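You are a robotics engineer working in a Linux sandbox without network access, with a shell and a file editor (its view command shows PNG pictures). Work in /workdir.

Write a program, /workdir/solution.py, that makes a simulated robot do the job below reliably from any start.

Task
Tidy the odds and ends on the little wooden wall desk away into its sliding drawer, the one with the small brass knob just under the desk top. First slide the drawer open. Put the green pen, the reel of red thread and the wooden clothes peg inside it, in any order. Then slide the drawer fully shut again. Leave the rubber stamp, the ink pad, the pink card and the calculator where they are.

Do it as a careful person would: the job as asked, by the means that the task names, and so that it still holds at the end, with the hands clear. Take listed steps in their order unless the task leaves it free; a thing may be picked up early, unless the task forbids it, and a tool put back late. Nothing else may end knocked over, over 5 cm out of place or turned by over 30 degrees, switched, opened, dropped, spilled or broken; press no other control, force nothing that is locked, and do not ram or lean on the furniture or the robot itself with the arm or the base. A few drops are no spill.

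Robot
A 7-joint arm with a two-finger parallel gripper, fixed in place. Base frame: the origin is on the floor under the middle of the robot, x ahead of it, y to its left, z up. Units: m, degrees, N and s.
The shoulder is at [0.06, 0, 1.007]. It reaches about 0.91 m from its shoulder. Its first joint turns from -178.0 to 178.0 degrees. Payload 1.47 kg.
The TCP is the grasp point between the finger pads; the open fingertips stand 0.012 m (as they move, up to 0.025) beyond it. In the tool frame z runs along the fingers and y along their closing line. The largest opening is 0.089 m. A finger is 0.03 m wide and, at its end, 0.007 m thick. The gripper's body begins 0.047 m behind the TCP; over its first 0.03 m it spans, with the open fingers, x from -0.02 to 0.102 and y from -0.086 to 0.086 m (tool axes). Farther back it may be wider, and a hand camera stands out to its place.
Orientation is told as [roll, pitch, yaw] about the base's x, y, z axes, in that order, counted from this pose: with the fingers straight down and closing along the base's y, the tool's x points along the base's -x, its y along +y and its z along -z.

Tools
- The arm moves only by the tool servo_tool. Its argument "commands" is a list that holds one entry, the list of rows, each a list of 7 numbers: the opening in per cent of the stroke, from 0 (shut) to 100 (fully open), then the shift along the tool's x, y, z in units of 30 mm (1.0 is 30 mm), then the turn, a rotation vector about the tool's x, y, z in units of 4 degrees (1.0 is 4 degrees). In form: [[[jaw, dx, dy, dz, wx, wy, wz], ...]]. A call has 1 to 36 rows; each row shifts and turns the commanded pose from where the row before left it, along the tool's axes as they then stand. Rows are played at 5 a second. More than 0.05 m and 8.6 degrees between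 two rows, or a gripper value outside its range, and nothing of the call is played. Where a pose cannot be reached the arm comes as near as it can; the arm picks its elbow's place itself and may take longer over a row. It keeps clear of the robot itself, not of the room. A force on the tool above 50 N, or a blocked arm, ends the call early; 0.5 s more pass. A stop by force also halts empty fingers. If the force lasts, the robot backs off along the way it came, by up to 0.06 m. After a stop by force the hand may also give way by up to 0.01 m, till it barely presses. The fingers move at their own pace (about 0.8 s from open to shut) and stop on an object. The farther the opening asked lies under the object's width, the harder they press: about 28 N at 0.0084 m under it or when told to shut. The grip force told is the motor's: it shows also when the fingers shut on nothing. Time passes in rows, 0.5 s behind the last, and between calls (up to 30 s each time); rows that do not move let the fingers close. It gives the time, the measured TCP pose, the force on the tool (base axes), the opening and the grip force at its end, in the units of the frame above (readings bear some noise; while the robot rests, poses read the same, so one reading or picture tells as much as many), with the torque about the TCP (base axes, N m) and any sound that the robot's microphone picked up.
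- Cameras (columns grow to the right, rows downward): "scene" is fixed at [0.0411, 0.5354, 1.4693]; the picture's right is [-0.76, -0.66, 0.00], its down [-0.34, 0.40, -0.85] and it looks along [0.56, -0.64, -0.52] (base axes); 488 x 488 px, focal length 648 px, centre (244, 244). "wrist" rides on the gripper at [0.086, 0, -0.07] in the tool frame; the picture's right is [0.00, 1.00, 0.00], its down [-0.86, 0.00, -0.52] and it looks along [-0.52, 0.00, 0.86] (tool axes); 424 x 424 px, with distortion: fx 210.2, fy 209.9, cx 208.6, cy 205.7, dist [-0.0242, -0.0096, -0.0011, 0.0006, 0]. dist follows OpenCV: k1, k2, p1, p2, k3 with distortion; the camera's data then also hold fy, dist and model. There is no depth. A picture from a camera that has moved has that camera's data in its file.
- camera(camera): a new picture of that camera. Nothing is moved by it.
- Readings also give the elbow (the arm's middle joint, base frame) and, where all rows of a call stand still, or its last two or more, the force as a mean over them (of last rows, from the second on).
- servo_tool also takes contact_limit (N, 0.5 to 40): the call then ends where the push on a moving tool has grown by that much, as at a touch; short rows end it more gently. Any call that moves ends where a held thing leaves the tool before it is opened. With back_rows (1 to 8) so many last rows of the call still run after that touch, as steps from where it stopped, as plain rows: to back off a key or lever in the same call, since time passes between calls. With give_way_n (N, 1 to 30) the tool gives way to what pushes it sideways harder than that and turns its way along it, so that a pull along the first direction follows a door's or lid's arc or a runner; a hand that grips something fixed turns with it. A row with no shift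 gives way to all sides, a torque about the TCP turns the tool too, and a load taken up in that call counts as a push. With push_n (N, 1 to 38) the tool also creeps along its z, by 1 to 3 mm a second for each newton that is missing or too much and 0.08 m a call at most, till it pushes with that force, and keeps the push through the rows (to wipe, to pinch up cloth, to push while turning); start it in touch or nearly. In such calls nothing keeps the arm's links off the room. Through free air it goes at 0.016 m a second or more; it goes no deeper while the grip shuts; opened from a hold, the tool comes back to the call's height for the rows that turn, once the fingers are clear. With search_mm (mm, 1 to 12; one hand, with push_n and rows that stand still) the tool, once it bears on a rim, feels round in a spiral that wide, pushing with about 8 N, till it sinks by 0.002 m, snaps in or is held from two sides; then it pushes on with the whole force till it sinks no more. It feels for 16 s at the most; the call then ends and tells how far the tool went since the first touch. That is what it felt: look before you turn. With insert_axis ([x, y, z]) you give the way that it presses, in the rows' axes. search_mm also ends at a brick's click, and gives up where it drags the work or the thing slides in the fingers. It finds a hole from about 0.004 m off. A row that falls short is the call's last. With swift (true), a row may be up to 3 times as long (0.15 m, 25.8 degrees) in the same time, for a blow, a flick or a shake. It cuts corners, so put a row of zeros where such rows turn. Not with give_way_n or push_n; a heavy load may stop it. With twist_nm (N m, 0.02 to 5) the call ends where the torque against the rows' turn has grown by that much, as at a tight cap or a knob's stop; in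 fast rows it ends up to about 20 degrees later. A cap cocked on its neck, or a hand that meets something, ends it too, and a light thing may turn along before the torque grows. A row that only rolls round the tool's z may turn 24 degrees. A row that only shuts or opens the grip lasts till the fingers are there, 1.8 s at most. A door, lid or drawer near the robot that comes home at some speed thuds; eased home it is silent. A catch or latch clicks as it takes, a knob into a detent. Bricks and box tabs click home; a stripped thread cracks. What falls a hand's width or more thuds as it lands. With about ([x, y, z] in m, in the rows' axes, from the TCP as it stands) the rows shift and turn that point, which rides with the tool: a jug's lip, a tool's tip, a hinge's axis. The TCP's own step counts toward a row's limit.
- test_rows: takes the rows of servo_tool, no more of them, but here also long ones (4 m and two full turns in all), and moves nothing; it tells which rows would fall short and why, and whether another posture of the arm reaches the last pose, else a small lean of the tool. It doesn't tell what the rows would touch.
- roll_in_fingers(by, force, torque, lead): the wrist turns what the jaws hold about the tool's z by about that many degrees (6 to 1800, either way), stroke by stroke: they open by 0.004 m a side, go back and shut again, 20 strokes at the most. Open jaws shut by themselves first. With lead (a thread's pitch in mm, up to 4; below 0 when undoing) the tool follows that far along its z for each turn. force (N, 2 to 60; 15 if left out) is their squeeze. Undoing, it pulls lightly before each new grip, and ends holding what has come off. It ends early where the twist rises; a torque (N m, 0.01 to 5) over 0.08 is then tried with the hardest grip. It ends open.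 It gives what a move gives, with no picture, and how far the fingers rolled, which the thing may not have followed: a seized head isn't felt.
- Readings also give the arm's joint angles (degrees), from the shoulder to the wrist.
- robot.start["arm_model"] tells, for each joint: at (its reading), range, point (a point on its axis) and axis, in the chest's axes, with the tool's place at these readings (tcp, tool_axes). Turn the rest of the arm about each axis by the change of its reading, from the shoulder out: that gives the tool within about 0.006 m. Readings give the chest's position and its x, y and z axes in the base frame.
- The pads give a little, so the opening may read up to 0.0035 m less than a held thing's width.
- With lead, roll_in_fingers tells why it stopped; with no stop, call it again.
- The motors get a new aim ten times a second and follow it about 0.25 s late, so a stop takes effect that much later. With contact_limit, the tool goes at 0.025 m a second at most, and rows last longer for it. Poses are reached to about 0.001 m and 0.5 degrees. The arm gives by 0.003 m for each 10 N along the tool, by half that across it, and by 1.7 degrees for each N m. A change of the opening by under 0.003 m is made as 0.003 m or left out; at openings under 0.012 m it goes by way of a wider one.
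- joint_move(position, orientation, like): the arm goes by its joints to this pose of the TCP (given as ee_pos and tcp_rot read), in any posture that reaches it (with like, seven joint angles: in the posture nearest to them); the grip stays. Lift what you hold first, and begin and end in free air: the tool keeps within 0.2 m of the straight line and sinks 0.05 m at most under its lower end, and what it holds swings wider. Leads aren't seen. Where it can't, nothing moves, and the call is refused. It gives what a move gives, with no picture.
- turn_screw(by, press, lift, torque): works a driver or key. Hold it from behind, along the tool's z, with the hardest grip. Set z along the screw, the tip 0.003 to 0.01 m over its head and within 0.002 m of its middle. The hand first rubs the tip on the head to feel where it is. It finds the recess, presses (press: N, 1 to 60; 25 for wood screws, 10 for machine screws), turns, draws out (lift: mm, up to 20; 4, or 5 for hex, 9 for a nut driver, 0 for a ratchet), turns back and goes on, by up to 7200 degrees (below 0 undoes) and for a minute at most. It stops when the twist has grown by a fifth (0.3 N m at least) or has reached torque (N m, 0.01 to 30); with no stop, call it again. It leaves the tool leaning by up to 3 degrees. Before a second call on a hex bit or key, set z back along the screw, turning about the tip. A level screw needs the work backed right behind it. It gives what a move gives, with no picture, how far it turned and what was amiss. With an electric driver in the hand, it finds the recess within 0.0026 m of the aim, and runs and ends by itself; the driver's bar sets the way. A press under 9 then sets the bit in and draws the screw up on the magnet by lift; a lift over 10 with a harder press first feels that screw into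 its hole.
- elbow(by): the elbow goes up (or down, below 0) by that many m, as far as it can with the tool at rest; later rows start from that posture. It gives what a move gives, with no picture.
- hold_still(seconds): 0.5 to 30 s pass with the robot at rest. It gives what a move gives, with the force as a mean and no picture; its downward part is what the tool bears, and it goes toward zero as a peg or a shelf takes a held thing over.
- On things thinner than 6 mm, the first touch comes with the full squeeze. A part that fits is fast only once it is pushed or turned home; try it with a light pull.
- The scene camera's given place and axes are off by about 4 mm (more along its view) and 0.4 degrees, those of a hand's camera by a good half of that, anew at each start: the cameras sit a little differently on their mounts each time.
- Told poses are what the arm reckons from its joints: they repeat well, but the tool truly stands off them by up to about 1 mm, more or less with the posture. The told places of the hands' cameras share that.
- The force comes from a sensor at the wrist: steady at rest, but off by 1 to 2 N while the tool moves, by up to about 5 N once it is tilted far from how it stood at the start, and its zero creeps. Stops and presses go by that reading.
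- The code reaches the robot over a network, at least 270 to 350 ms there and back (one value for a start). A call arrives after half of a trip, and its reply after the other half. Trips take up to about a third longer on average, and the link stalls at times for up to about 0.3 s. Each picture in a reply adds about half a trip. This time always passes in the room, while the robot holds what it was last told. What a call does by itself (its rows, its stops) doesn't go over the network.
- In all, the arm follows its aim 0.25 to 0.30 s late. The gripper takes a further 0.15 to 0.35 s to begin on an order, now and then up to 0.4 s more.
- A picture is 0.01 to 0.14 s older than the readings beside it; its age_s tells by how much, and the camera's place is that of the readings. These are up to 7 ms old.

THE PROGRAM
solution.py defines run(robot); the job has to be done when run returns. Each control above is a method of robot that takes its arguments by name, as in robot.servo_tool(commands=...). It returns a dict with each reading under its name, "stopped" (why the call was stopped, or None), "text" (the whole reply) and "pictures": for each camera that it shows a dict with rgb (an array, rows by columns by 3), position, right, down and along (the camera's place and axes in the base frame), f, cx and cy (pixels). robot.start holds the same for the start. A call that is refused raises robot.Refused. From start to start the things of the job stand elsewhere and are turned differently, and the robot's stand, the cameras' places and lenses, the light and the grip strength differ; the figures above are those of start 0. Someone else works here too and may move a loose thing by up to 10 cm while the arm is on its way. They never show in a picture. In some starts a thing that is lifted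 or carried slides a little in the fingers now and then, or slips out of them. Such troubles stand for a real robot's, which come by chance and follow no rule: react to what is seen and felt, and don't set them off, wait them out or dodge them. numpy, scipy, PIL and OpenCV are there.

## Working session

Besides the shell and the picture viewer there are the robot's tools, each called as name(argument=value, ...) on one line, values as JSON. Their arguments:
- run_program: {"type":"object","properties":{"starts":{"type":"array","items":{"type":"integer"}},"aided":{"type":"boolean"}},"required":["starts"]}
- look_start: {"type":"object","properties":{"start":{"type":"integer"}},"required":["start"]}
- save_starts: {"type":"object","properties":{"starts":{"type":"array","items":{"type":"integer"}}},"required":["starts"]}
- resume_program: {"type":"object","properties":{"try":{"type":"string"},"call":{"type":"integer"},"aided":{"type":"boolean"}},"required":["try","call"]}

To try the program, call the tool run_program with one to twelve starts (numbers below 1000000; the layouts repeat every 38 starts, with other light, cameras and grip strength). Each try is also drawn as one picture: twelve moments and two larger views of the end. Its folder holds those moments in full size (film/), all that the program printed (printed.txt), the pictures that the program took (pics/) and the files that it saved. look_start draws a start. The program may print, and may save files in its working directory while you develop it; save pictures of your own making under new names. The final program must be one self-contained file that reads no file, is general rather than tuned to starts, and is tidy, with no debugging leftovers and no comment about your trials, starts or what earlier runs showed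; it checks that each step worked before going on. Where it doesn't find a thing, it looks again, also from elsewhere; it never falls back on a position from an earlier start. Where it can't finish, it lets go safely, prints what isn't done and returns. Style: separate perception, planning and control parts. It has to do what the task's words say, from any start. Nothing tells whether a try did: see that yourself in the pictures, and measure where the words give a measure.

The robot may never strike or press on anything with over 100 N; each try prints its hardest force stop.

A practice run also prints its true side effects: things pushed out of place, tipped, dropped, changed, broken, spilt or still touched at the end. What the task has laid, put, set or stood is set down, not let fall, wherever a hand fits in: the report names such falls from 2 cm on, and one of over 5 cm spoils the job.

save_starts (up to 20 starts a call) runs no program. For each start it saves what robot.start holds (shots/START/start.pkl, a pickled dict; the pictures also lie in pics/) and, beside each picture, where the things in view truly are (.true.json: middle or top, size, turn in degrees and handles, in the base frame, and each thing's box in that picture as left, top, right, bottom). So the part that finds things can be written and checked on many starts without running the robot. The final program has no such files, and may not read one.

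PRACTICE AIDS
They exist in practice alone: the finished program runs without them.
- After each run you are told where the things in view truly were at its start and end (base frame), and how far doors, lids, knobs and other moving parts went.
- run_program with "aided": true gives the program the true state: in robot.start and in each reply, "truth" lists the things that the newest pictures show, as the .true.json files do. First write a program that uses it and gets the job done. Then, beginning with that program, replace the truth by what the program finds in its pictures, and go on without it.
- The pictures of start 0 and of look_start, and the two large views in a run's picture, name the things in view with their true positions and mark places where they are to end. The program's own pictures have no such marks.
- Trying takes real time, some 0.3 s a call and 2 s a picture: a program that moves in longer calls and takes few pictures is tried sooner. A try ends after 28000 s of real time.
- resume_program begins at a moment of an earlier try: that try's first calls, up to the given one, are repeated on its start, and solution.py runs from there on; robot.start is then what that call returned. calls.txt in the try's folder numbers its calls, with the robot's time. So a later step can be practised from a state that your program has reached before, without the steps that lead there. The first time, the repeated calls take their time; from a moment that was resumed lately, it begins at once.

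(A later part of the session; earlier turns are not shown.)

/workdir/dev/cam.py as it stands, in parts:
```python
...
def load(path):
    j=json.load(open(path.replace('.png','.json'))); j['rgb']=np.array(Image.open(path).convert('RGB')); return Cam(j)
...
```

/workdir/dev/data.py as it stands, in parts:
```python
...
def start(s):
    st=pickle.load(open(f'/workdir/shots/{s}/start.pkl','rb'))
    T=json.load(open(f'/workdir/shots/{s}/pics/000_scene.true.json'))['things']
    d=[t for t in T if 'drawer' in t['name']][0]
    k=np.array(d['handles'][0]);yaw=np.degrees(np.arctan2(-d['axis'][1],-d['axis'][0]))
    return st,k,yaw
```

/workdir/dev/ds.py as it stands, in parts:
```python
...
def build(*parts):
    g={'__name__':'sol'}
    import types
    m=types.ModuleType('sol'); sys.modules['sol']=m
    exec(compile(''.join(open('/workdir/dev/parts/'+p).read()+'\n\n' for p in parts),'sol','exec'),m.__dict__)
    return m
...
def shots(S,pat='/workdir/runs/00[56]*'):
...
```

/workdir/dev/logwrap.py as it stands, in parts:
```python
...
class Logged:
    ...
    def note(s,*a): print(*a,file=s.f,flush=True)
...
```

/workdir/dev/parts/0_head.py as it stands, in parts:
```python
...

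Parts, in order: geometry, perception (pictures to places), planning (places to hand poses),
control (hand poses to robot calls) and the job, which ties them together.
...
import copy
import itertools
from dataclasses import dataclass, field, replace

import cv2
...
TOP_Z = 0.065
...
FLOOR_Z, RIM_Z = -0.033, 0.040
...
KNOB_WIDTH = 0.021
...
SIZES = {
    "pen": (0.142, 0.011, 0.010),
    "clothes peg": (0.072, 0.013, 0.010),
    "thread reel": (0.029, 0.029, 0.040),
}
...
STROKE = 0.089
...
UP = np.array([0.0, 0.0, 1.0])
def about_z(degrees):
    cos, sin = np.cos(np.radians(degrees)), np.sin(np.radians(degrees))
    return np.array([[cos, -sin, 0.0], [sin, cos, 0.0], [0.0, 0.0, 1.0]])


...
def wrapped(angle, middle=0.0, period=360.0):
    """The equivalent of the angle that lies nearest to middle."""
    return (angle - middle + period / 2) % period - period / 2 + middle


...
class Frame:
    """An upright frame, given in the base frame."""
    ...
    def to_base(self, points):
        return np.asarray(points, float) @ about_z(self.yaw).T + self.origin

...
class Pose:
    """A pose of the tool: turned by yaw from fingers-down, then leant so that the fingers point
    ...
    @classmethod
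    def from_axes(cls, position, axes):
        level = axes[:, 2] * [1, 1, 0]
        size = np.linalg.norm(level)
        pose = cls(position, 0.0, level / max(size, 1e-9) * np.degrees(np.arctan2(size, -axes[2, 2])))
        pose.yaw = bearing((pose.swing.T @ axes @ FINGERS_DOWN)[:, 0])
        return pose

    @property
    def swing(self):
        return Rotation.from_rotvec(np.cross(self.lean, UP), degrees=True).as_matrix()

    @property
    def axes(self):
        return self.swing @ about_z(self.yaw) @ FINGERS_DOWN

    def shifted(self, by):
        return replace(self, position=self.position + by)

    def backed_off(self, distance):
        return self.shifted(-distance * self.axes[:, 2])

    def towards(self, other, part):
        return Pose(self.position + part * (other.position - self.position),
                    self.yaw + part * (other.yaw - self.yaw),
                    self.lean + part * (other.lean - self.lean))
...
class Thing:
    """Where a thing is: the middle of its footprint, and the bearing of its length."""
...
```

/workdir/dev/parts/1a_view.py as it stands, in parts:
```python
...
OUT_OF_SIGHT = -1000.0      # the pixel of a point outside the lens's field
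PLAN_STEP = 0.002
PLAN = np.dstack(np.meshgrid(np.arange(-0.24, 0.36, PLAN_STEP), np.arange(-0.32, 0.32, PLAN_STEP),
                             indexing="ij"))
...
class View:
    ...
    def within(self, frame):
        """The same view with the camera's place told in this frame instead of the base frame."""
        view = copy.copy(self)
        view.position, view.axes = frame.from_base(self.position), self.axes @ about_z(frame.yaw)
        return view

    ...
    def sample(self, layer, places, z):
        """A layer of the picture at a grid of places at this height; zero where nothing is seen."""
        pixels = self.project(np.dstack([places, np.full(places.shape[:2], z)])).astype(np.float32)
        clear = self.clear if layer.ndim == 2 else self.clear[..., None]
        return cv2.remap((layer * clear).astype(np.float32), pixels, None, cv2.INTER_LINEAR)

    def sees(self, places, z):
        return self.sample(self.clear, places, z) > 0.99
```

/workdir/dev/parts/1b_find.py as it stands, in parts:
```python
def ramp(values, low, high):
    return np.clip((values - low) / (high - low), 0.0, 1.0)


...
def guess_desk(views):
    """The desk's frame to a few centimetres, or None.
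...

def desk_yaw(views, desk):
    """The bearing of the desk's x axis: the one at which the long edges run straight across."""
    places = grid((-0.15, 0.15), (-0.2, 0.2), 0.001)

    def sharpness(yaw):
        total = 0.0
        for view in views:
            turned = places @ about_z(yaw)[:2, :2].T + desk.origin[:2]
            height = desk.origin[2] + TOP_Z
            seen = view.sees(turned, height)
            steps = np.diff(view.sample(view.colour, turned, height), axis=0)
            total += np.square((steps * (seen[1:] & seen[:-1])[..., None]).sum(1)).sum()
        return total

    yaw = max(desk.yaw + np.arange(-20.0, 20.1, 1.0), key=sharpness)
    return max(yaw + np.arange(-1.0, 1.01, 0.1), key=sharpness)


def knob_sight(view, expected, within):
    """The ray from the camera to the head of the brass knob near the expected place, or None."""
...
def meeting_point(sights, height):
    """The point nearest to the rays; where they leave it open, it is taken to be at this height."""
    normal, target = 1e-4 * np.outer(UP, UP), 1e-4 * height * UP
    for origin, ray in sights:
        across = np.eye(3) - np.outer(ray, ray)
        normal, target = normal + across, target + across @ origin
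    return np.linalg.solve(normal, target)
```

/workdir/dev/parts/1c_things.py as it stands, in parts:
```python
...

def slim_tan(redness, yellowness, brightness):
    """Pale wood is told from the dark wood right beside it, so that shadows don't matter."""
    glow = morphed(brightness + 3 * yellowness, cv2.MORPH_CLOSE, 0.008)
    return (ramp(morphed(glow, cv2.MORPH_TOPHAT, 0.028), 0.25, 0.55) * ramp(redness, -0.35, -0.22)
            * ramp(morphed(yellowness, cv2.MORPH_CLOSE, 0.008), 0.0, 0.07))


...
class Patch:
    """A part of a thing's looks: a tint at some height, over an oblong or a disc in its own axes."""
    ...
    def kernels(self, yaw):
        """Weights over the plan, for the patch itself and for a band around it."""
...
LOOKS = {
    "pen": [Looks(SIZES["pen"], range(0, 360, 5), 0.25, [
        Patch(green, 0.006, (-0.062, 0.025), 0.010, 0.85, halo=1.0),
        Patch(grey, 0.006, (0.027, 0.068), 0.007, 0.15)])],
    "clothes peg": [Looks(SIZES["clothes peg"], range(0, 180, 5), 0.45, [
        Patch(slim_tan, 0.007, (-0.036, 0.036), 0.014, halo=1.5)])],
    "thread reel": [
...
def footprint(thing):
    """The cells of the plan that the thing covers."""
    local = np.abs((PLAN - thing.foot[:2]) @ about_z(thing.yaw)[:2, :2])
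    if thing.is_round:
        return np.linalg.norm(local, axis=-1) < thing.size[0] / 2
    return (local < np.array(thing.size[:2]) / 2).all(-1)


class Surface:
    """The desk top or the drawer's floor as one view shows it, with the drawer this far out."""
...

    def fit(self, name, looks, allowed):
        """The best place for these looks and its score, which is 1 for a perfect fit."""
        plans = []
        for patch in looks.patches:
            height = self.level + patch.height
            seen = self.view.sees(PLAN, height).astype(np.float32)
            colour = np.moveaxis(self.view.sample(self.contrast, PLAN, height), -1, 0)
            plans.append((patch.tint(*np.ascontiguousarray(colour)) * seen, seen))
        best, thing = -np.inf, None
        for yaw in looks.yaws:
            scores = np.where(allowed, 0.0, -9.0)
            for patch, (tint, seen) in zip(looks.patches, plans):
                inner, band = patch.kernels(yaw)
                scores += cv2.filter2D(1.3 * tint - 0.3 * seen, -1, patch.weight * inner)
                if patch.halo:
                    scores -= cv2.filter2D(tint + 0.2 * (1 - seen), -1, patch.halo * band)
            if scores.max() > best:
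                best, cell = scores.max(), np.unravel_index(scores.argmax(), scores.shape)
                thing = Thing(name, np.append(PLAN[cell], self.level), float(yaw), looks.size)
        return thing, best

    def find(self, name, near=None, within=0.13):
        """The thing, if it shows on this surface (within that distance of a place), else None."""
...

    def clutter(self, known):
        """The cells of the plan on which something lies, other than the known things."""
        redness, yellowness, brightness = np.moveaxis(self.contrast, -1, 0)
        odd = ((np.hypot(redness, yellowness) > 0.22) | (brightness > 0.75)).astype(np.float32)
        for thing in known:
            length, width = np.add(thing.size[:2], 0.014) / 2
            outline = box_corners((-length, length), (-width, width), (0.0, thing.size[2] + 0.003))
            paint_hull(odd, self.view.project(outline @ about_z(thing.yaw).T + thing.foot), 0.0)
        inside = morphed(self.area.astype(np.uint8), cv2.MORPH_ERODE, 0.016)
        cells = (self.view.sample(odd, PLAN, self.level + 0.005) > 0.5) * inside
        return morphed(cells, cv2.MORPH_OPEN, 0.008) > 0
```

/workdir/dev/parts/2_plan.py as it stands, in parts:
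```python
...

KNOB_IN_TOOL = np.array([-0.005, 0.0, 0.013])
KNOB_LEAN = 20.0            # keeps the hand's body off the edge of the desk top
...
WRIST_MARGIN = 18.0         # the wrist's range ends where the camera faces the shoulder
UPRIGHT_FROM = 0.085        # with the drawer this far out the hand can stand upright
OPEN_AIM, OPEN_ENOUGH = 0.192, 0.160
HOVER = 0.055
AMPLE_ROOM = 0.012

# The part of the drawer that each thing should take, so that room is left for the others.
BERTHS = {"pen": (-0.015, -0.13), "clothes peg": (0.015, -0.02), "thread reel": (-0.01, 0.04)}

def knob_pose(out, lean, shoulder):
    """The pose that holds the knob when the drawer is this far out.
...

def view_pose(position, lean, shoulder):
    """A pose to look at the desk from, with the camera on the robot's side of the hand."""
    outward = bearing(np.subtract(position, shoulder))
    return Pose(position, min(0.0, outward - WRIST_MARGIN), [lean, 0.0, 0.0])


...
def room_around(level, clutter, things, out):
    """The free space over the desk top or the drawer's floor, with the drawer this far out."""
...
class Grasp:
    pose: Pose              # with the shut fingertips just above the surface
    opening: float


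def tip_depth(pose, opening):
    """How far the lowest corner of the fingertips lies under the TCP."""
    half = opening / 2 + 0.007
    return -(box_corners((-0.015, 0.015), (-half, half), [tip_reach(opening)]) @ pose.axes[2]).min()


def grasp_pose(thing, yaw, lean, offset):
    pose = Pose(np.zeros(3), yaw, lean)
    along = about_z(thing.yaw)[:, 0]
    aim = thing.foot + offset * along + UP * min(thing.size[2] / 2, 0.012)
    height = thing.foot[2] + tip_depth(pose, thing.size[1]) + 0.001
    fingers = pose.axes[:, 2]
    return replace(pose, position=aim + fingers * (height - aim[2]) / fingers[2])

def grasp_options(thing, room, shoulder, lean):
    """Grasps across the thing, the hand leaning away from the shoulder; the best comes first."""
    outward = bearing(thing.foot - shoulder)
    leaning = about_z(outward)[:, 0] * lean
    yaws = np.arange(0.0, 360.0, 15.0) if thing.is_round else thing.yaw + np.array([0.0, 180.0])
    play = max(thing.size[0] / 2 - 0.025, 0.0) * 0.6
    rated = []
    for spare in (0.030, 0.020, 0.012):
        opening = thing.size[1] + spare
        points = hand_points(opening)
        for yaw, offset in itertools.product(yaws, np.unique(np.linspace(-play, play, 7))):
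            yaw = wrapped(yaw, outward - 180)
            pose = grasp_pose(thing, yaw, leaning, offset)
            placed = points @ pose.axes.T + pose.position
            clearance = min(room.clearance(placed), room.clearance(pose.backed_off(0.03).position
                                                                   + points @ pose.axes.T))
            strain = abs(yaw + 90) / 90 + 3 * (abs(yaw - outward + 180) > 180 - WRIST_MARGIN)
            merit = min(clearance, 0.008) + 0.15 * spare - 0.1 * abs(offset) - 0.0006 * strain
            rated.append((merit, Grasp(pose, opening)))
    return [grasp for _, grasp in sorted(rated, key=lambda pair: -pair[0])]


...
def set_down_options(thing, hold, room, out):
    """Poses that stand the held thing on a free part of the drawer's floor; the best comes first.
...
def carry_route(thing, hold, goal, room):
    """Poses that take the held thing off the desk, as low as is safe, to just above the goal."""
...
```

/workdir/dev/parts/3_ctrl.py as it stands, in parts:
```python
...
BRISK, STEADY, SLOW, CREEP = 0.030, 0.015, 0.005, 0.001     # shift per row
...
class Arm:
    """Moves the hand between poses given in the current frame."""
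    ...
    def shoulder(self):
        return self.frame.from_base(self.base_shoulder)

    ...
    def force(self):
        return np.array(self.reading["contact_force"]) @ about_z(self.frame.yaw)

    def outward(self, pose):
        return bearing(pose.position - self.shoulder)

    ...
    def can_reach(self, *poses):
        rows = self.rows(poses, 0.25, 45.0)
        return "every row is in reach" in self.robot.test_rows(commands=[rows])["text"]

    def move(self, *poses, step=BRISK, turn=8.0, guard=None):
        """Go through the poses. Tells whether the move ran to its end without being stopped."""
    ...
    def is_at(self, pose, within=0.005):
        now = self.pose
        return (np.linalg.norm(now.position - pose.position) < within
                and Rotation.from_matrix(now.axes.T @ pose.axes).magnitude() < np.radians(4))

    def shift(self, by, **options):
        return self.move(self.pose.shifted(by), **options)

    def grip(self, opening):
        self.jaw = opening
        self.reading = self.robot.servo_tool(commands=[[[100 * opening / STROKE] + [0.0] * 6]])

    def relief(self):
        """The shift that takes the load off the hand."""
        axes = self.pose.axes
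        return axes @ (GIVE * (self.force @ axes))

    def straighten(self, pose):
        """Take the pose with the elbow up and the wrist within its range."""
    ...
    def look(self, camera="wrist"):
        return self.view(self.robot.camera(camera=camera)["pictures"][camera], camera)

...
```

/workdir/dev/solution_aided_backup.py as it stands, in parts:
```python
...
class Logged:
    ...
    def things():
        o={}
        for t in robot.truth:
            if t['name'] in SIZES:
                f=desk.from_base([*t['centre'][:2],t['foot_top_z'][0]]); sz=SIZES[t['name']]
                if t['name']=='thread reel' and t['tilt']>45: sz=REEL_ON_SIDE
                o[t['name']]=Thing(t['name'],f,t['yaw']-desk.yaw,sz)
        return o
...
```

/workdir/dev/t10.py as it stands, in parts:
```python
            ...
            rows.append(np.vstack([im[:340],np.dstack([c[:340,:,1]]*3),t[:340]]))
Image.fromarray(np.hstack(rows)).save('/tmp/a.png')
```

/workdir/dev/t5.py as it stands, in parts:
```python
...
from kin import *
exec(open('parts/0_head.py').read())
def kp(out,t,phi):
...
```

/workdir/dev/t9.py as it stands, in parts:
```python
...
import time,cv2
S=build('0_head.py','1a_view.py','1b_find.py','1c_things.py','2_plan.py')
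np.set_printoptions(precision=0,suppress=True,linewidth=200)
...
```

```bash
cd /workdir/dev; python3 - <<'EOF'
p='parts/1c_things.py'; s=open(p).read()
s=s.replace('''def slim_tan(''','''def foreign(redness, yellowness, brightness):
    return np.maximum(ramp(np.hypot(redness, yellowness), 0.15, 0.25), ramp(brightness, 0.6, 0.9))


def slim_tan(''').replace('''0.014, halo=1.5)])],''','''0.014, halo=1.0),
        Patch(foreign, 0.007, (-0.038, 0.038), 0.020, 0.0, halo=0.7)])],''')
s=s.replace('''        redness, yellowness, brightness = np.moveaxis(self.contrast, -1, 0)
        odd = ((np.hypot(redness, yellowness) > 0.22) | (brightness > 0.75)).astype(np.float32)
''','''        odd = foreign(*np.moveaxis(self.contrast, -1, 0))
''')
open(p,'w').write(s)
EOF
export OMP_NUM_THREADS=1; (python3 t9.py '/workdir/runs/006_start1*' /tmp/r1.pkl peg & python3 t9.py '/workdir/runs/006_start[478]' /tmp/r2.pkl peg; wait); python3 t9.py '/workdir/runs/005*' /tmp/r3.pkl peg; python3 t9s.py /tmp/r[123].pkl
cat > t11.py <<'EOF'
from ds import *
import cv2
S=build('0_head.py','1a_view.py','1b_find.py','1c_things.py','2_plan.py')
rows=[]
for s in shots(S,sys.argv[1]):
    if s['tcp'][2]<0.19 or s['tcp'][2]>.3 or s['out']<.1 or not (48<int(s['name'][-3:])<72 or int(s['name'][-3:])<33): continue
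    lv=S.TOP_Z if s['tcp'][0]>0 else S.FLOOR_Z
    sf=S.Surface(s['view'],lv,s['out']); known=[t for t in (sf.find(n,near=np.array([0.06 if lv>0 else -.08,0]),within=.16) for n in S.SIZES) if t]
    im=(255*(s['view'].sample(s['d']['pic']['rgb'].astype('f4'),S.PLAN,lv)/255)**.6).astype('u1')
    cl=sf.clutter(known); im[cl]=im[cl]//2+[127,0,0]; un=sf.area&~sf.seen; im[un]=im[un]//2+[0,0,100]
    for t in known: im[S.footprint(t)]=(0,255,0)
    rows.append(im[30:290,20:300])
def grid(L,c):
    L=L+[L[0]*0]*(-len(L)%c); return np.vstack([np.hstack(L[i:i+c]) for i in range(0,len(L),c)])
Image.fromarray(grid(rows[:28],7)).save('/tmp/a.png')
EOF
python3 t11.py '/workdir/runs/006*'
```

```text
0.065 clothes peg dt 1.32 pos 65 [0.13 0.52 0.81 0.92 0.98] neg 65 [-0.11  0.28  0.45] err95 [6.41 4.  ]
     006_start4/c070 ABSENT vis 0.00 sc 0.43 [0.29 0.23 0.07] None 0.01 tcp [ 0.03 -0.    0.24]
     006_start4/c111 ABSENT vis 0.00 sc 0.44 [0.29 0.23 0.07] None 0.01 tcp [ 0.03 -0.    0.24]
     006_start7/c070 ABSENT vis 0.00 sc 0.45 [0.3  0.23 0.07] None 0.01 tcp [-0.04  0.    0.2 ]
     006_start7/c090 ABSENT vis 0.00 sc 0.44 [0.3  0.23 0.07] None 0.01 tcp [-0.04 -0.    0.2 ]
     005_start0/c028 there vis 0.54 sc 0.45 [-29.   0.] 10 0.01 tcp [-0.04  0.    0.2 ]
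     005_start0/c061 there vis 0.84 sc 0.14 [-21.   0.] 0.0 0.01 tcp [0.06 0.1  0.09]
     005_start7/c061 there vis 0.84 sc 0.22 [-3.47  1.59] 0.0 0.01 tcp [0.06 0.1  0.09]
     005_start9/c062 there vis 0.82 sc 0.13 [-4.86  8.09] 24 0.01 tcp [0.06 0.1  0.09]
-0.033 clothes peg dt 1.31 pos 65 [0.45 0.6  0.83 0.91 0.99] neg 72 [-0.08  0.11  0.24] err95 [7.9 5. ]
     006_start17/c073 there vis 1.00 sc 0.73 [ 7.49 -5.38] 0.0 0.01 tcp [0.06 0.02 0.15]
     006_start17/c076 there vis 1.00 sc 0.56 [ 7.49 -5.38] 0.0 0.01 tcp [0.06 0.02 0.09]
     006_start4/c085 there vis 1.00 sc 0.59 [22.  0.] 0.0 0.01 tcp [-0.06  0.04  0.04]
     006_start8/c085 there vis 1.00 sc 0.46 [-21.  -2.] 0.0 0.01 tcp [-0.07  0.04  0.04]
     005_start0/c086 there vis 0.85 sc 0.45 [-12.   1.] 0.0 0.01 tcp [-0.09  0.04  0.11]
```

View /tmp/a.png

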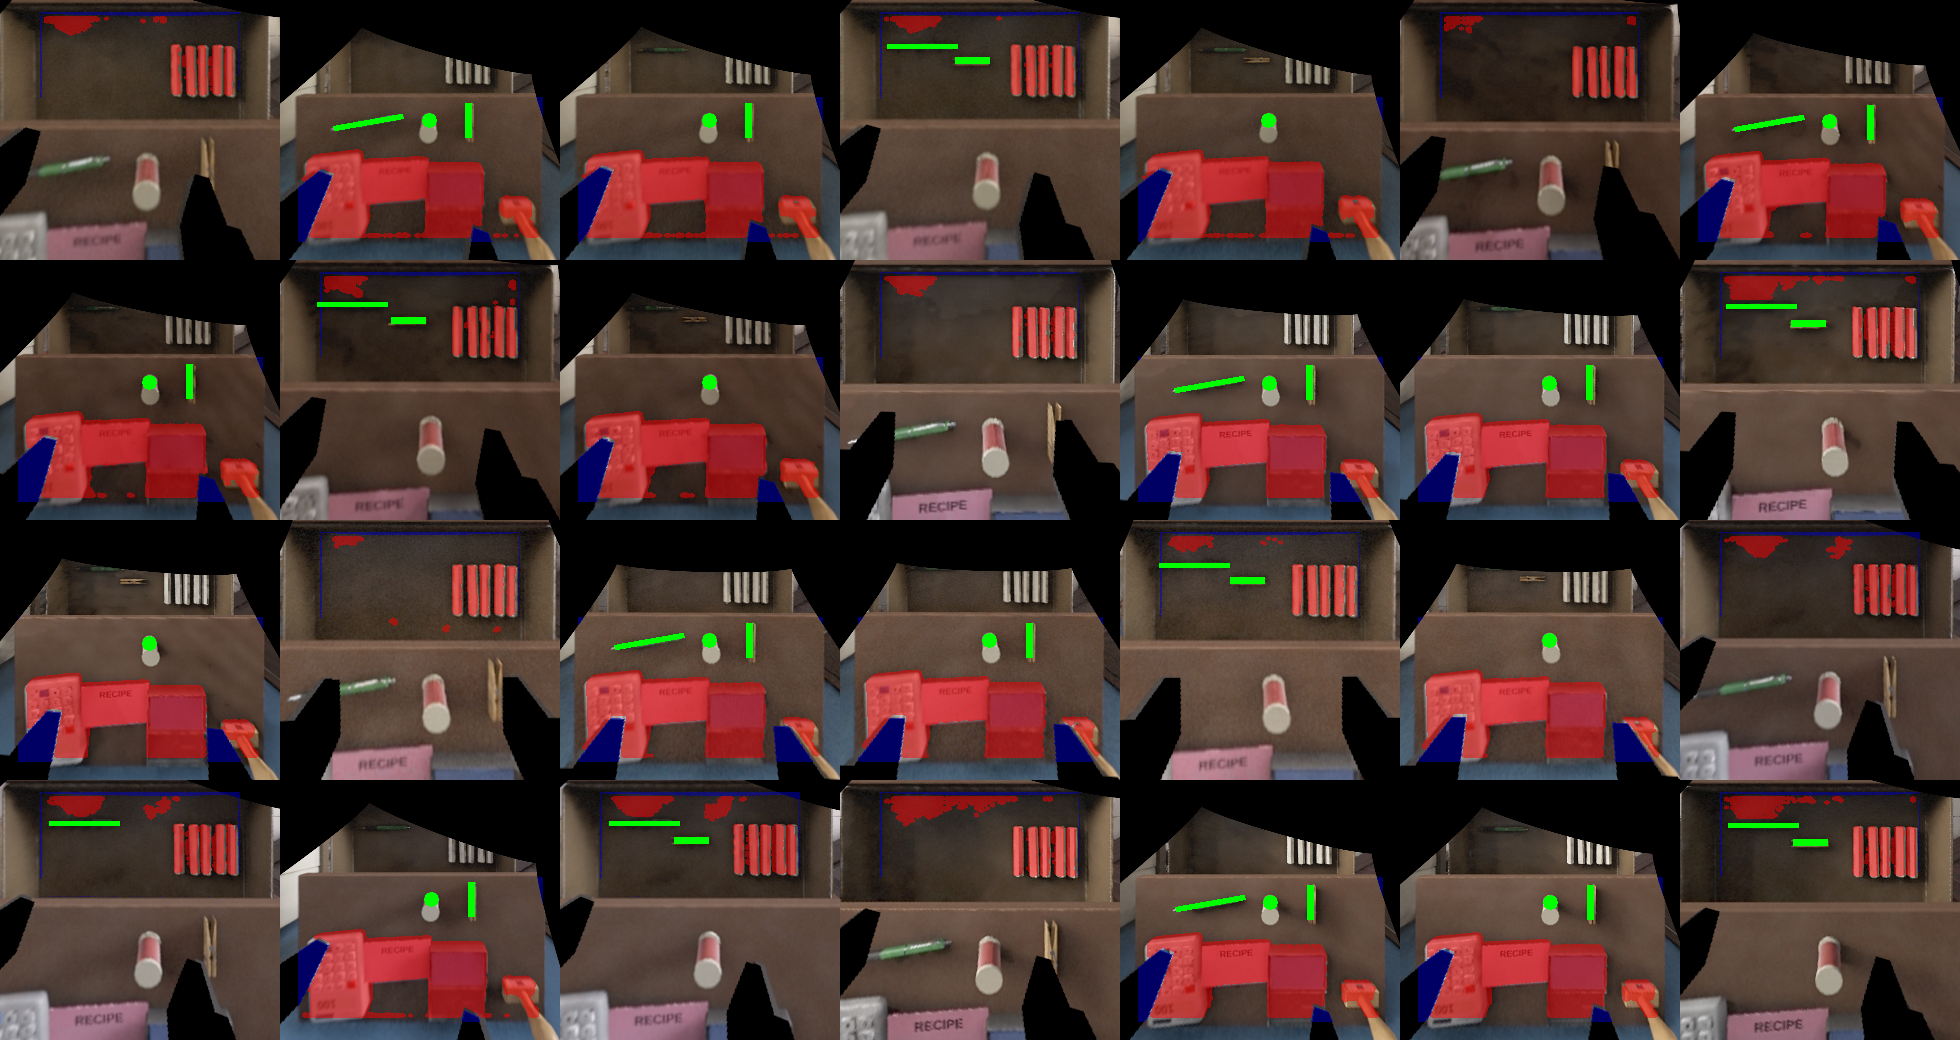

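```bash
cd /workdir; for r in runs/006*; do grep -B1 -A1 "thud" $r/log.txt | sed -E 's/ q \[[^]]*\]//' | cut -c1-170; echo; done | head -40; sed -n 8,24p runs/006_start8/log.txt | sed -E 's/ q \[[^]]*\]//' | cut -c1-150
```

```text
104 run/shift/move 210.2 p [0.6361, 0.0235, 0.8107] [-12.7, -19.6, 4.2] F [-15.2, -0.2, 2.8] o 0.0216  
105 run/shift/move 215.3 p [0.6514, 0.0236, 0.8103] [-12.8, -19.1, 4.2] F [-1.0, -0.4, 0.0] o 0.0216 stopped in row 21: the force on the tool changed by as much as was as
shut 0.004398746577091835




43 <module>/run/move 93.9 p [0.229, -0.363, 0.9035] [-0.3, -0.1, -134.6] F [0.0, -0.4, -0.2] o 0.0099  
44 <module>/run/move 95.5 p [0.2293, -0.3632, 0.8803] [-0.3, -0.1, -134.6] F [0.3, -0.1, -0.3] o 0.0 stopped in row 5: the held thing left the tool; the commanded pose is
45 <module>/run/grip 97.2 p [0.2293, -0.3632, 0.8802] [-0.3, -0.1, -134.6] F [0.2, -0.2, 0.0] o 0.0227  

104 run/shift/move 207.6 p [0.6371, 0.0237, 0.8099] [-13.0, -19.5, 4.5] F [-13.8, 0.3, 1.1] o 0.0218  
105 run/shift/move 212.7 p [0.6522, 0.0236, 0.8101] [-13.0, -19.2, 4.4] F [-1.3, 0.6, -0.1] o 0.0218 stopped in row 21: the force on the tool changed by as much as was as
shut 0.004292672271485231

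8 <module>/run/move 19.0 p [0.6479, 0.023, 0.8056] [-13.0, -19.6, 4.8] F [0.1, 0.0, 0.0] o 0.0461  
9 <module>/run/grip 20.6 p [0.6479, 0.0228, 0.8055] [-12.9, -19.6, 4.8] F [0.2, -0.7, 0.0] o 0.0218  
10 run/shift/move 21.7 p [0.6479, 0.0228, 0.8055] [-12.9, -19.6, 4.7] F [-0.3, -0.8, 0.2] o 0.0218  
11 slide/shift/move 23.7 p [0.6264, 0.0227, 0.8055] [-12.8, -20.3, 4.8] F [14.0, -0.5, 0.1] o 0.0218  
12 slide/shift/move 26.0 p [0.5937, 0.0228, 0.8054] [-12.8, -20.3, 4.8] F [13.0, 0.1, 0.0] o 0.0218  
13 slide/shift/move 28.2 p [0.5632, 0.0226, 0.8057] [-12.7, -20.2, 4.8] F [13.8, -0.7, -0.4] o 0.0218  
14 slide/shift/move 29.3 p [0.5632, 0.0226, 0.8058] [-12.7, -20.1, 4.8] F [6.9, -0.2, 0.1] o 0.0218  
15 run/regrip/grip 31.2 p [0.5631, 0.0226, 0.8057] [-12.7, -20.1, 4.8] F [0.0, -0.1, -0.1] o 0.0346  
16 run/regrip/move 33.3 p [0.5644, 0.0222, 0.8073] [-12.0, 0.5, 0.3] F [-0.3, -0.2, 0.1] o 0.0346  
17 run/regrip/grip 34.8 p [0.5643, 0.0228, 0.8072] [-12.0, 0.5, 0.3] F [0.0, 1.7, -0.1] o 0.0218  
18 regrip/shift/move 35.8 p [0.5643, 0.0228, 0.8072] [-12.0, 0.5, 0.3] F [-0.2, 0.9, 0.1] o 0.0218  
19 slide/shift/move 38.3 p [0.5338, 0.0229, 0.8072] [-11.8, -0.2, 0.4] F [13.5, 0.2, -2.3] o 0.0218  
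20 slide/shift/move 40.8 p [0.4963, 0.0231, 0.8071] [-11.8, -0.3, 0.4] F [13.5, 1.4, -1.5] o 0.0218  
21 slide/shift/move 43.2 p [0.4568, 0.0226, 0.8072] [-11.8, -0.2, 0.4] F [13.6, 1.9, -3.7] o 0.0218  
22 slide/shift/move 44.3 p [0.4568, 0.0227, 0.8072] [-11.8, -0.1, 0.4] F [9.3, 0.6, -0.2] o 0.0218  
23 <module>/run/grip 46.2 p [0.4568, 0.0227, 0.8073] [-11.8, -0.1, 0.3] F [0.1, -0.2, -0.2] o 0.0464  
24 <module>/run/move 47.5 p [0.453, 0.0228, 0.8672] [-12.0, 0.5, 0.4] F [-0.4, 0.0, -0.2] o 0.0464  
```

```bash
cd /workdir/dev; python3 - <<'EOF'
p='parts/1c_things.py'; s=open(p).read()
s=s.replace('''    return np.maximum(ramp(np.hypot(redness, yellowness), 0.15, 0.25), ramp(brightness, 0.6, 0.9))
''','''    """Anything but the surface itself, whose shadows lose some of its colour."""
    tinge = np.hypot(redness, yellowness) - 0.17 * ramp(-brightness, -0.15, 0.0)
    return np.maximum(ramp(tinge, 0.15, 0.25), ramp(brightness, 0.6, 0.9))
''').replace("range(0, 180, 5), 0.45","range(0, 180, 5), 0.52")
i=s.index("    def fit(self"); j=s.index("    def clutter(")
s=s[:i]+'''    def fit(self, name, looks, near=None):
        """The best place for these looks, and by how much its score (1 at most) beats the least."""
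        allowed = self.area
        if near is not None:
            allowed = allowed & (np.linalg.norm(PLAN - near[:2], axis=-1) < NEARBY)
        window = tuple(slice(max(cells.min() - 40, 0), cells.max() + 41) for cells in np.nonzero(allowed))
        places, plans = PLAN[window], []
        for patch in looks.patches:
            height = self.level + patch.height
            seen = self.view.sees(places, height).astype(np.float32)
            colour = np.moveaxis(self.view.sample(self.contrast, places, height), -1, 0)
            plans.append((patch.tint(*np.ascontiguousarray(colour)) * seen, seen))
        best, thing = -np.inf, None
        for yaw in looks.yaws:
            scores = np.where(allowed[window], 0.0, -9.0)
            for patch, (tint, seen) in zip(looks.patches, plans):
                inner, band = patch.kernels(yaw)
                if patch.weight:
                    scores += patch.weight * cv2.filter2D(1.3 * tint - 0.3 * seen, -1, inner)
                if patch.halo:
                    scores -= patch.halo * cv2.filter2D(tint + 0.2 * (1 - seen), -1, band)
            if scores.max() > best:
                best, cell = scores.max(), np.unravel_index(scores.argmax(), scores.shape)
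                thing = Thing(name, np.append(places[cell], self.level), float(yaw), looks.size)
        return thing, best - looks.least_score

'''+s[j:]
s=s.rstrip()+'''


def find_thing(name, surfaces, near=None):
    """The thing where it shows best on these surfaces (and near that place), or None."""
    fits = [surface.fit(name, looks, near) for surface in surfaces for looks in LOOKS[name]]
    thing, margin = max(fits, key=lambda fit: fit[1])
    return thing if margin > 0 else None
'''
open(p,'w').write(s)
p='parts/1a_view.py'; s=open(p).read()
s=s.replace("PLAN_STEP = 0.002\n","NEARBY = 0.13               # how far from its last place a thing is looked for in a close view\nPLAN_STEP = 0.002\n")
open(p,'w').write(s)
p='parts/1b_find.py'; s=open(p).read()
s=s.replace("1e-4 * np.outer(UP, UP), 1e-4 * height * UP","0.03 * np.outer(UP, UP), 0.03 * height * UP")
s=s.replace("def desk_yaw(views, desk):","def desk_yaw(view, desk):").replace('''        total = 0.0
        for view in views:
            turned = places @ about_z(yaw)[:2, :2].T + desk.origin[:2]
            height = desk.origin[2] + TOP_Z
            seen = view.sees(turned, height)
            steps = np.diff(view.sample(view.colour, turned, height), axis=0)
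            total += np.square((steps * (seen[1:] & seen[:-1])[..., None]).sum(1)).sum()
        return total
''','''        turned = places @ about_z(yaw)[:2, :2].T + desk.origin[:2]
        seen = view.sees(turned, desk.origin[2] + TOP_Z)
        steps = np.diff(view.sample(view.colour, turned, desk.origin[2] + TOP_Z), axis=0)
        return np.square((steps * (seen[1:] & seen[:-1])[..., None]).sum(1)).sum()
''')
open(p,'w').write(s)

p='parts/2_plan.py'; s=open(p).read()
s=s.replace("np.array([-0.005, 0.0, 0.013])","np.array([-0.006, 0.0, 0.013])")
s=s.replace('''{"pen": (-0.015, -0.13), "clothes peg": (0.015, -0.02), "thread reel": (-0.01, 0.04)}''','''{"pen": (-0.015, -0.105), "clothes peg": (0.015, -0.015), "thread reel": (-0.01, 0.04)}

# Where to look from, as (place, lean): at the whole desk, then at each surface, then more closely.
DESK_VIEWS = [((-0.13, 0.0, 0.32), 0.0), ((-0.13, 0.10, 0.28), 0.0), ((-0.13, -0.10, 0.28), 0.0)]
OVERVIEWS = {FLOOR_Z: ((-0.04, 0.0, 0.20), 0.0), TOP_Z: ((0.03, 0.0, 0.24), 12.0)}
CLOSER_VIEWS = [(FLOOR_Z, (-0.04, -0.10, 0.14), 0.0), (FLOOR_Z, (-0.04, 0.10, 0.14), 0.0),
                (TOP_Z, (0.08, 0.11, 0.21), 12.0), (TOP_Z, (0.08, -0.11, 0.21), 12.0)]''')
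s=s.replace("HOVER = 0.055\n","HOVER = 0.055\nCLEAR_Z = 0.16              # the hand passes over everything at this height\n")
s=s.replace('''def view_pose(''','''def knob_approach(pose):
    """Where the hand stands before it moves to this pose at the knob, and after it has let go."""
    return pose.shifted([-0.05, 0.0, 0.03] if np.linalg.norm(pose.lean) > KNOB_LEAN / 2 else [0.0, 0.0, 0.06])


def knob_lookout(out, shoulder):
    return knob_pose(out, 0.0, shoulder).shifted(0.13 * UP)


def winding_pose(shoulder):
    """A place with room to wind the wrist round to the knob's pose."""
    return replace(knob_pose(0.0, 0.0, shoulder), position=[-0.07, 0.0, CLEAR_Z])


def search_pose(direction, shoulder):
    """A pose in the base frame to look for the desk from."""
    outward = about_z(direction)[:, 0]
    return Pose(shoulder + 0.42 * outward + 0.18 * UP, direction - WRIST_MARGIN, 15.0 * outward)


def view_pose(''')
s=s.replace('''    opening: float

''','''    opening: float

    def following(self, old, new):
        """The same grasp for a thing that lies a little otherwise than was thought."""
        turn = 0.0 if new.is_round else wrapped(new.yaw - old.yaw, period=180.0)
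        position = new.foot + about_z(turn) @ (self.pose.position - old.foot)
        return Grasp(Pose(position, self.pose.yaw + turn, self.pose.lean), self.opening)


def has_moved(old, new):
    """Whether the thing lies so differently that its grasp has to be planned anew."""
    turn = 0.0 if new.is_round else wrapped(new.yaw - old.yaw, period=180.0)
    return new.size != old.size or abs(turn) > 12.0 or np.linalg.norm(new.foot - old.foot) > 0.011

''',1)
s=s.replace("def grasp_options(","def best_grasp(").replace('''"""Grasps across the thing, the hand leaning away from the shoulder; the best comes first."""''','''"""The roomiest grasp across the thing, with the hand leaning away from the shoulder."""''')
s=s.replace('''            placed = points @ pose.axes.T + pose.position
            clearance = min(room.clearance(placed), room.clearance(pose.backed_off(0.03).position
                                                                   + points @ pose.axes.T))
''','''            clearance = min(room.clearance(points @ pose.axes.T + pose.backed_off(distance).position)
                            for distance in (0.0, 0.03))
''').replace('''            merit = min(clearance, 0.008) + 0.15 * spare - 0.1 * abs(offset) - 0.0006 * strain
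''','''            slope = abs(pose.axes[2, 1])
            merit = min(clearance, 0.008) + 0.15 * spare - 0.1 * abs(offset) - 0.0006 * strain - 0.02 * slope
''').replace('''    return [grasp for _, grasp in sorted(rated, key=lambda pair: -pair[0])]
''','''    return max(rated, key=lambda pair: pair[0])[1]
''')
s=s.rstrip()+'''


def as_carried(thing, hold, pose):
    """Where the thing is once the hand has gone from its hold on it to this pose."""
    turn = pose.yaw - hold.yaw
    return replace(thing, foot=pose.position + about_z(turn) @ (thing.foot - hold.position), yaw=thing.yaw + turn)
'''
open(p,'w').write(s)

p='parts/3_ctrl.py'; s=open(p).read()
s=s.replace('''    def outward(self, pose):''','''    @property
    def is_twisted(self):
        """Whether the elbow has wandered so far to a side that joints may run out of range."""
        return abs(self.reading["joint angles"][2]) > 45

    def holds(self, width=None):
        """Whether the shut fingers have something between them (of that width)."""
        return self.opening > 0.004 and (width is None or abs(self.opening - width) < 0.006)

    def outward(self, pose):''').replace('''    def grip(self, opening):''','''    def rise(self):
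        pose = self.pose
        if pose.position[2] < CLEAR_Z - 0.005:
            self.move(replace(pose, position=[*pose.position[:2], CLEAR_Z]))

    def swing_to(self, pose):
        """Go to a pose in free air with the wrist as it is, and only then turn it."""
        now = self.pose
        self.move(replace(pose, yaw=now.yaw + wrapped(self.outward(pose) - self.outward(now))))
        self.straighten(pose)

    def grip(self, opening):''')
open(p,'w').write(s.rstrip()+'\n')
p='parts/0_head.py'; s=open(p).read()
s=s.replace("import itertools\n","import itertools\nfrom collections import Counter\n")
open(p,'w').write(s.rstrip()+'\n')
EOF
cat > parts/4_job.py <<'EOF'
# ======================================================================================
# The job
# ======================================================================================

TRIES = 4
KNOB_OPENING = 0.046
SHUT_WITHIN = 0.003


class Unfinished(Exception):
    """A step that could not be done."""


def find_desk(arm):
    """Set the arm's frame to the desk's; the hand ends in front of the knob."""
    views = [arm.view(picture, camera) for camera, picture in arm.reading["pictures"].items()]
    base, ahead = arm.frame, arm.outward(arm.pose)
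    for swing in (None, 0.0, 35.0, -35.0, 70.0, -70.0):
        if swing is not None:
            arm.frame = base
            arm.swing_to(search_pose(ahead + swing, arm.shoulder))
            views += [arm.look(), arm.look("scene")]
        desk = guess_desk(views)
        if desk and any(measure_desk(arm, desk, *viewpoint) for viewpoint in DESK_VIEWS):
            return
    raise Unfinished("the desk with the brass knob was not found")


def measure_desk(arm, desk, place, lean):
    """Refine a guessed frame by the desk's edges and three sights of the knob, if all are had."""
    arm.frame, arm.jaw = desk, STROKE
    arm.swing_to(view_pose(place, lean, arm.shoulder))
    view = arm.look()
    desk = guess_desk([view]) or desk
    sights = [knob_sight(view, desk.origin, 0.08)]
    if sights[0] is None:
        return False
    arm.frame = Frame(meeting_point(sights, desk.origin[2]), desk_yaw(view, desk))
    arm.jaw = KNOB_OPENING
    arm.move(winding_pose(arm.shoulder))
    for pose in (knob_lookout(0.0, arm.shoulder), knob_approach(knob_pose(0.0, KNOB_LEAN, arm.shoulder))):
        arm.move(pose)
        sights.append(knob_sight(arm.look(), arm.frame.origin, 0.03))
        if sights[-1] is None:
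            arm.rise()
            return False
        arm.frame = replace(arm.frame, origin=meeting_point(sights, desk.origin[2]))
    return True


class Drawer:
    """Works the drawer by its knob."""

    def __init__(self, arm):
        self.arm = arm
        self.out = 0.0
        self.drag = 0.0         # the force that it takes to slide

    @property
    def is_far_out(self):
        return self.out > UPRIGHT_FROM - 0.01

    @property
    def held_knob(self):
        pose = self.arm.pose
        return pose.position + pose.axes @ KNOB_IN_TOOL

    def open(self):
        for _ in range(TRIES):
            if self.take_knob() and (self.is_far_out or self.slide(UPRIGHT_FROM) and self.regrip(0.0)):
                self.slide(OPEN_AIM)
            self.leave_knob()
            if self.out > OPEN_ENOUGH:
                return
        raise Unfinished("the drawer did not open")

    def shut(self):
        """Tells whether the drawer was felt to come home and is seen to be there."""
        self.arm.jaw = KNOB_OPENING
        self.arm.move(winding_pose(self.arm.shoulder))
        self.sight_knob()
        for _ in range(2):
            home = (self.take_knob()
                    and (not self.is_far_out or self.slide(UPRIGHT_FROM) and self.regrip(KNOB_LEAN))
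                    and self.slide(0.012) and self.press_home())
            self.leave_knob()
            if home and self.out < SHUT_WITHIN:
                return True
        return False

    def take_knob(self):
        arm = self.arm
        pose = knob_pose(self.out, 0.0 if self.is_far_out else KNOB_LEAN, arm.shoulder)
        arm.jaw = KNOB_OPENING
        arm.move(knob_approach(pose))
        arm.move(pose, step=SLOW, guard=6)
        if not (arm.is_at(pose, 0.008) and self.grip_knob()):
            return False
        arm.frame = replace(arm.frame, origin=arm.frame.to_base([0.0, self.held_knob[1], 0.0]))
        return True

    def grip_knob(self):
        self.arm.grip(0.0)
        self.arm.shift(self.arm.relief())
        return self.arm.holds(KNOB_WIDTH)

    def regrip(self, lean):
        arm = self.arm
        arm.shift(arm.relief())
        pose = knob_pose(self.out, lean, arm.shoulder)
        pose = replace(pose, position=self.held_knob - pose.axes @ KNOB_IN_TOOL)
        arm.grip(KNOB_WIDTH + 0.013)
        arm.move(pose, step=SLOW, turn=4.0)
        return self.grip_knob()

    def slide(self, goal):
        """Slide in short strokes, giving way to the runners between them."""
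        arm = self.arm
        strokes = int(np.ceil(abs(goal - self.out) / 0.04))
        for left in range(strokes, 0, -1):
            stroke = arm.relief() * [0, 1, 1] + [(self.out - goal) / left, 0.0, 0.0]
            ran = arm.shift(stroke, step=SLOW, guard=40 if left == strokes else 15)
            self.out = -self.held_knob[0]
            if not (ran and arm.holds()):
                return False
            self.drag = max(self.drag, abs(arm.force[0]))
        return True

    def press_home(self):
        arm = self.arm
        limit = float(np.clip(self.drag + 10 + arm.force[0], 10, 40))
        ran = arm.shift([self.out + 0.012, 0.0, 0.0], step=0.7 * CREEP, guard=limit)
        self.out = max(-self.held_knob[0], 0.0)
        return not ran and arm.holds()

    def leave_knob(self):
        arm = self.arm
        arm.shift(arm.relief())
        arm.grip(KNOB_OPENING)
        arm.move(knob_approach(arm.pose), step=STEADY)
        self.sight_knob()

    def sight_knob(self):
        """Look from above whether the drawer is as far out as the hand felt."""
        arm = self.arm
        for out in (self.out, self.out - 0.06, self.out + 0.06):
            out = float(np.clip(out, 0.0, OPEN_AIM))
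            arm.move(knob_lookout(out, arm.shoulder))
            sight = knob_sight(arm.look().within(arm.frame), np.array([-out, 0.0, 0.0]), 0.05)
            knob = meeting_point([sight], 0.0) if sight else None
            if sight and abs(knob[1]) < 0.015:
                if abs(knob[0] + self.out) > 0.012:
                    self.out = max(-knob[0], 0.0)
                return
        raise Unfinished("the knob can't be seen any more")


class Tidier:
    """Keeps track of the things and moves them from the desk top into the open drawer."""

    def __init__(self, arm, drawer):
        self.arm, self.drawer = arm, drawer
        self.things = {}        # where each was last seen or left
        self.clutter = {}       # what else lies on each surface
        self.is_carrying = False

    def lying_on(self, level):
        return [self.things[name] for name in SIZES
                if name in self.things and abs(self.things[name].foot[2] - level) < 0.03]

    @property
    def left_out(self):
        inside = [thing.name for thing in self.lying_on(FLOOR_Z)]
        return [name for name in SIZES if name not in inside]

    def tidy(self):
        tries = Counter()
        while True:
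            self.survey()
            waiting = [thing for thing in self.lying_on(TOP_Z) if tries[thing.name] < TRIES]
            if not waiting:
                return
            tries[waiting[0].name] += 1
            thing = self.pick_up(waiting[0])
            if thing:
                self.carry_in(thing)
            self.arm.rise()

    def survey(self):
        """Find the things anew. One that was set down in the drawer and shows nowhere is still there."""
        overviews = [self.look_at(level, *viewpoint) for level, viewpoint in OVERVIEWS.items()]
        surfaces, closer = list(overviews), list(CLOSER_VIEWS)
        for name in SIZES:
            is_inside = name not in self.left_out
            thing = find_thing(name, surfaces)
            while thing is None and closer:
                surfaces.append(self.look_at(*closer.pop(0)))
                thing = find_thing(name, surfaces[-1:])
            if thing:
                self.things[name] = thing
            elif not is_inside:
                self.things.pop(name, None)
        self.clutter = {surface.level: surface.clutter(self.lying_on(surface.level)) for surface in overviews}

    def look_at(self, level, place, lean):
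        arm = self.arm
        pose = view_pose(place, lean, arm.shoulder)
        arm.jaw = STROKE
        arm.move(pose)
        if arm.is_twisted and pose.position[2] > CLEAR_Z + 0.03:
            arm.straighten(pose)
        return Surface(arm.look().within(arm.frame), level, self.drawer.out)

    def look_for(self, thing):
        surface = Surface(self.arm.look().within(self.arm.frame), TOP_Z, self.drawer.out)
        return find_thing(thing.name, [surface], near=thing.foot)

    def room(self, level, thing):
        others = [other for other in self.lying_on(level) if other.name != thing.name]
        return room_around(level, self.clutter[level], others, self.drawer.out)

    def reachable_grasp(self, thing):
        """The best grasp with the least lean that the arm's reach allows."""
        room = self.room(TOP_Z, thing)
        for lean in (0.0, 7.0, 14.0, 22.0, 30.0):
            grasp = best_grasp(thing, room, self.arm.shoulder, lean)
            farther = grasp.pose.shifted(0.012 * about_z(self.arm.outward(grasp.pose))[:, 0])
            if self.arm.can_reach(farther.backed_off(HOVER), farther):
                break
        return grasp

    def pick_up(self, thing):
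        """Grip the thing, looking at it from above and again from beside it, as it may get moved.

        Gives the thing as it lay when gripped, or None."""
        arm = self.arm
        for _ in range(TRIES):
            grasp = self.reachable_grasp(thing)
            arm.jaw = grasp.opening
            arm.move(grasp.pose.backed_off(2 * HOVER), grasp.pose.backed_off(HOVER))
            seen = self.look_for(thing)
            if seen is None or not arm.is_at(grasp.pose.backed_off(HOVER), 0.01):
                return None
            if not has_moved(thing, seen):
                grasp, thing = grasp.following(thing, seen), seen
                arm.move(grasp.pose.backed_off(HOVER - 0.005), step=SLOW)
                landed = arm.move(grasp.pose.backed_off(0.009), step=SLOW, guard=4) and self.touch_down()
                seen = self.look_for(thing) or thing
                if landed and not has_moved(thing, seen) and self.close_on(seen, grasp):
                    return seen
                arm.move(arm.pose.backed_off(HOVER), step=2 * SLOW)
            thing = seen
        return None

    def touch_down(self):
        """Sink until the fingertips touch. Tells whether it is the desk top that they touch."""
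        arm = self.arm
        arm.move(arm.pose.backed_off(-0.018), step=CREEP, guard=3)
        return abs(arm.pose.position[2] - tip_depth(arm.pose, arm.opening) - TOP_Z) < 0.006

    def close_on(self, thing, grasp):
        arm, width = self.arm, thing.size[1]
        if tip_depth(arm.pose, arm.opening) > tip_depth(arm.pose, width) + 0.001:
            arm.grip(width + 0.007)         # fingers that close along a slope rise off the desk
            self.touch_down()
        arm.shift(UP * (0.001 + max(tip_depth(arm.pose, width) - tip_depth(arm.pose, arm.opening), 0.0)))
        arm.grip(0.0)
        if arm.holds(width):
            return True
        arm.grip(grasp.opening)
        return False

    def carry_in(self, thing):
        """Set the gripped thing down in the drawer or, if its way is blocked, back on the desk."""
        arm, hold = self.arm, self.arm.pose
        goals = set_down_options(thing, hold, self.room(FLOOR_Z, thing), self.drawer.out)
        goal = next((goal for goal in goals if arm.can_reach(goal.shifted(0.12 * UP), goal)), goals[0])
        lifted, corner, over = carry_route(thing, hold, goal, self.room(TOP_Z, thing))
        self.is_carrying = True
        del self.things[thing.name]
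        if (arm.move(lifted, step=2 * SLOW) and arm.holds() and arm.move(corner, over, step=STEADY)
                and arm.holds() and arm.is_at(over, 0.01) and self.lower(goal)):
            self.things[thing.name] = as_carried(thing, hold, goal)
        elif arm.holds():
            arm.shift(UP * (lifted.position[2] - arm.pose.position[2]), step=2 * SLOW)
            if arm.move(lifted, step=STEADY):
                self.lower(hold)
        self.let_go()

    def lower(self, goal):
        """Lower the held thing until it bears. Tells whether it does so at the goal's height."""
        arm = self.arm
        if arm.move(goal.shifted(0.012 * UP), step=SLOW, guard=4) and arm.holds():
            arm.move(goal.shifted(-0.015 * UP), step=CREEP, guard=3)
        if arm.holds() and arm.pose.position[2] > goal.position[2] + 0.005:
            arm.move(goal.shifted(-0.005 * UP), step=2 * CREEP, guard=9)    # levels a tilted thing
        self.is_carrying = arm.pose.position[2] > goal.position[2] + 0.015
        return arm.holds() and not self.is_carrying

    def let_go(self):
        """Open the fingers and draw back; what still hangs in them is first brought down to bear."""
        arm = self.arm
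        if self.is_carrying and arm.holds():
            arm.shift(-0.16 * UP, step=SLOW, guard=6)
        self.is_carrying = False
        if arm.holds():
            arm.grip(min(arm.opening + 0.013, STROKE))
        arm.move(arm.pose.backed_off(0.05), step=2 * SLOW)


def run(robot):
    arm = Arm(robot)
    drawer = Drawer(arm)
    tidier = Tidier(arm, drawer)
    is_shut = False
    try:
        find_desk(arm)
        for _ in range(2):      # a drawer that won't shut is opened again to see to its contents
            drawer.open()
            tidier.tidy()
            is_shut = drawer.shut()
            if is_shut:
                break
        arm.shift([-0.08, 0.0, 0.10])
    except (Unfinished, robot.Refused) as trouble:
        print(f"Stopped: {trouble}.")
        tidier.let_go()
    for name in tidier.left_out:
        print(f"Not done: the {name} is not known to be in the drawer.")
    if not is_shut:
        print("Not done: the drawer has not been shut.")
    elif not tidier.left_out:
        print("Done: the pen, the clothes peg and the thread reel are in the shut drawer.")
EOF
cat > devtail.py <<'EOF'


_run = run
_fit = Surface.fit
def run(robot):
    robot = Logged(robot)
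    def fit(self, name, looks, near=None):
        t, m = _fit(self, name, looks, near)
        if m > -0.12: robot.note('      fit', name, 'top' if self.level > 0 else 'floor', np.round(t.foot[:2] * 1000), t.yaw, t.size[2], 'margin %.2f' % m)
        return t, m
    Surface.fit = fit
    _run(robot)
EOF
cat > mk.sh <<'EOF'
#!/bin/bash
cd /workdir/dev
python3 - "$@" <<'PY'
import sys
s='\n\n\n'.join(open('parts/'+p).read().strip('\n') for p in ['0_head.py','1a_view.py','1b_find.py','1c_things.py','2_plan.py','3_ctrl.py','4_job.py'])+'\n'
open('final.py','w').write(s)
for extra in sys.argv[1:]: s+='\n\n'+open(extra).read()
open('../solution.py','w').write(s)
PY
python3 -m pyflakes final.py 2>/dev/null; python3 -c "import ast;ast.parse(open('/workdir/solution.py').read())"; wc -l ../solution.py
EOF
chmod +x mk.sh; ./mk.sh logwrap.py devtail.py; python3 -c "
import pickle; s=pickle.load(open('/workdir/shots/0/start.pkl','rb')); print(s.keys(), s['pictures'].keys())"
```

```text
1188 ../solution.py
dict_keys(['stopped', 'text', 'clock', 'ee_pos', 'tcp_rot', 'contact_force', 'moment', 'opening', 'gripper_force', 'joint angles', 'elbow', 'chest position', 'chest axes', 'pictures', 'arm_model']) dict_keys(['scene', 'wrist'])
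```

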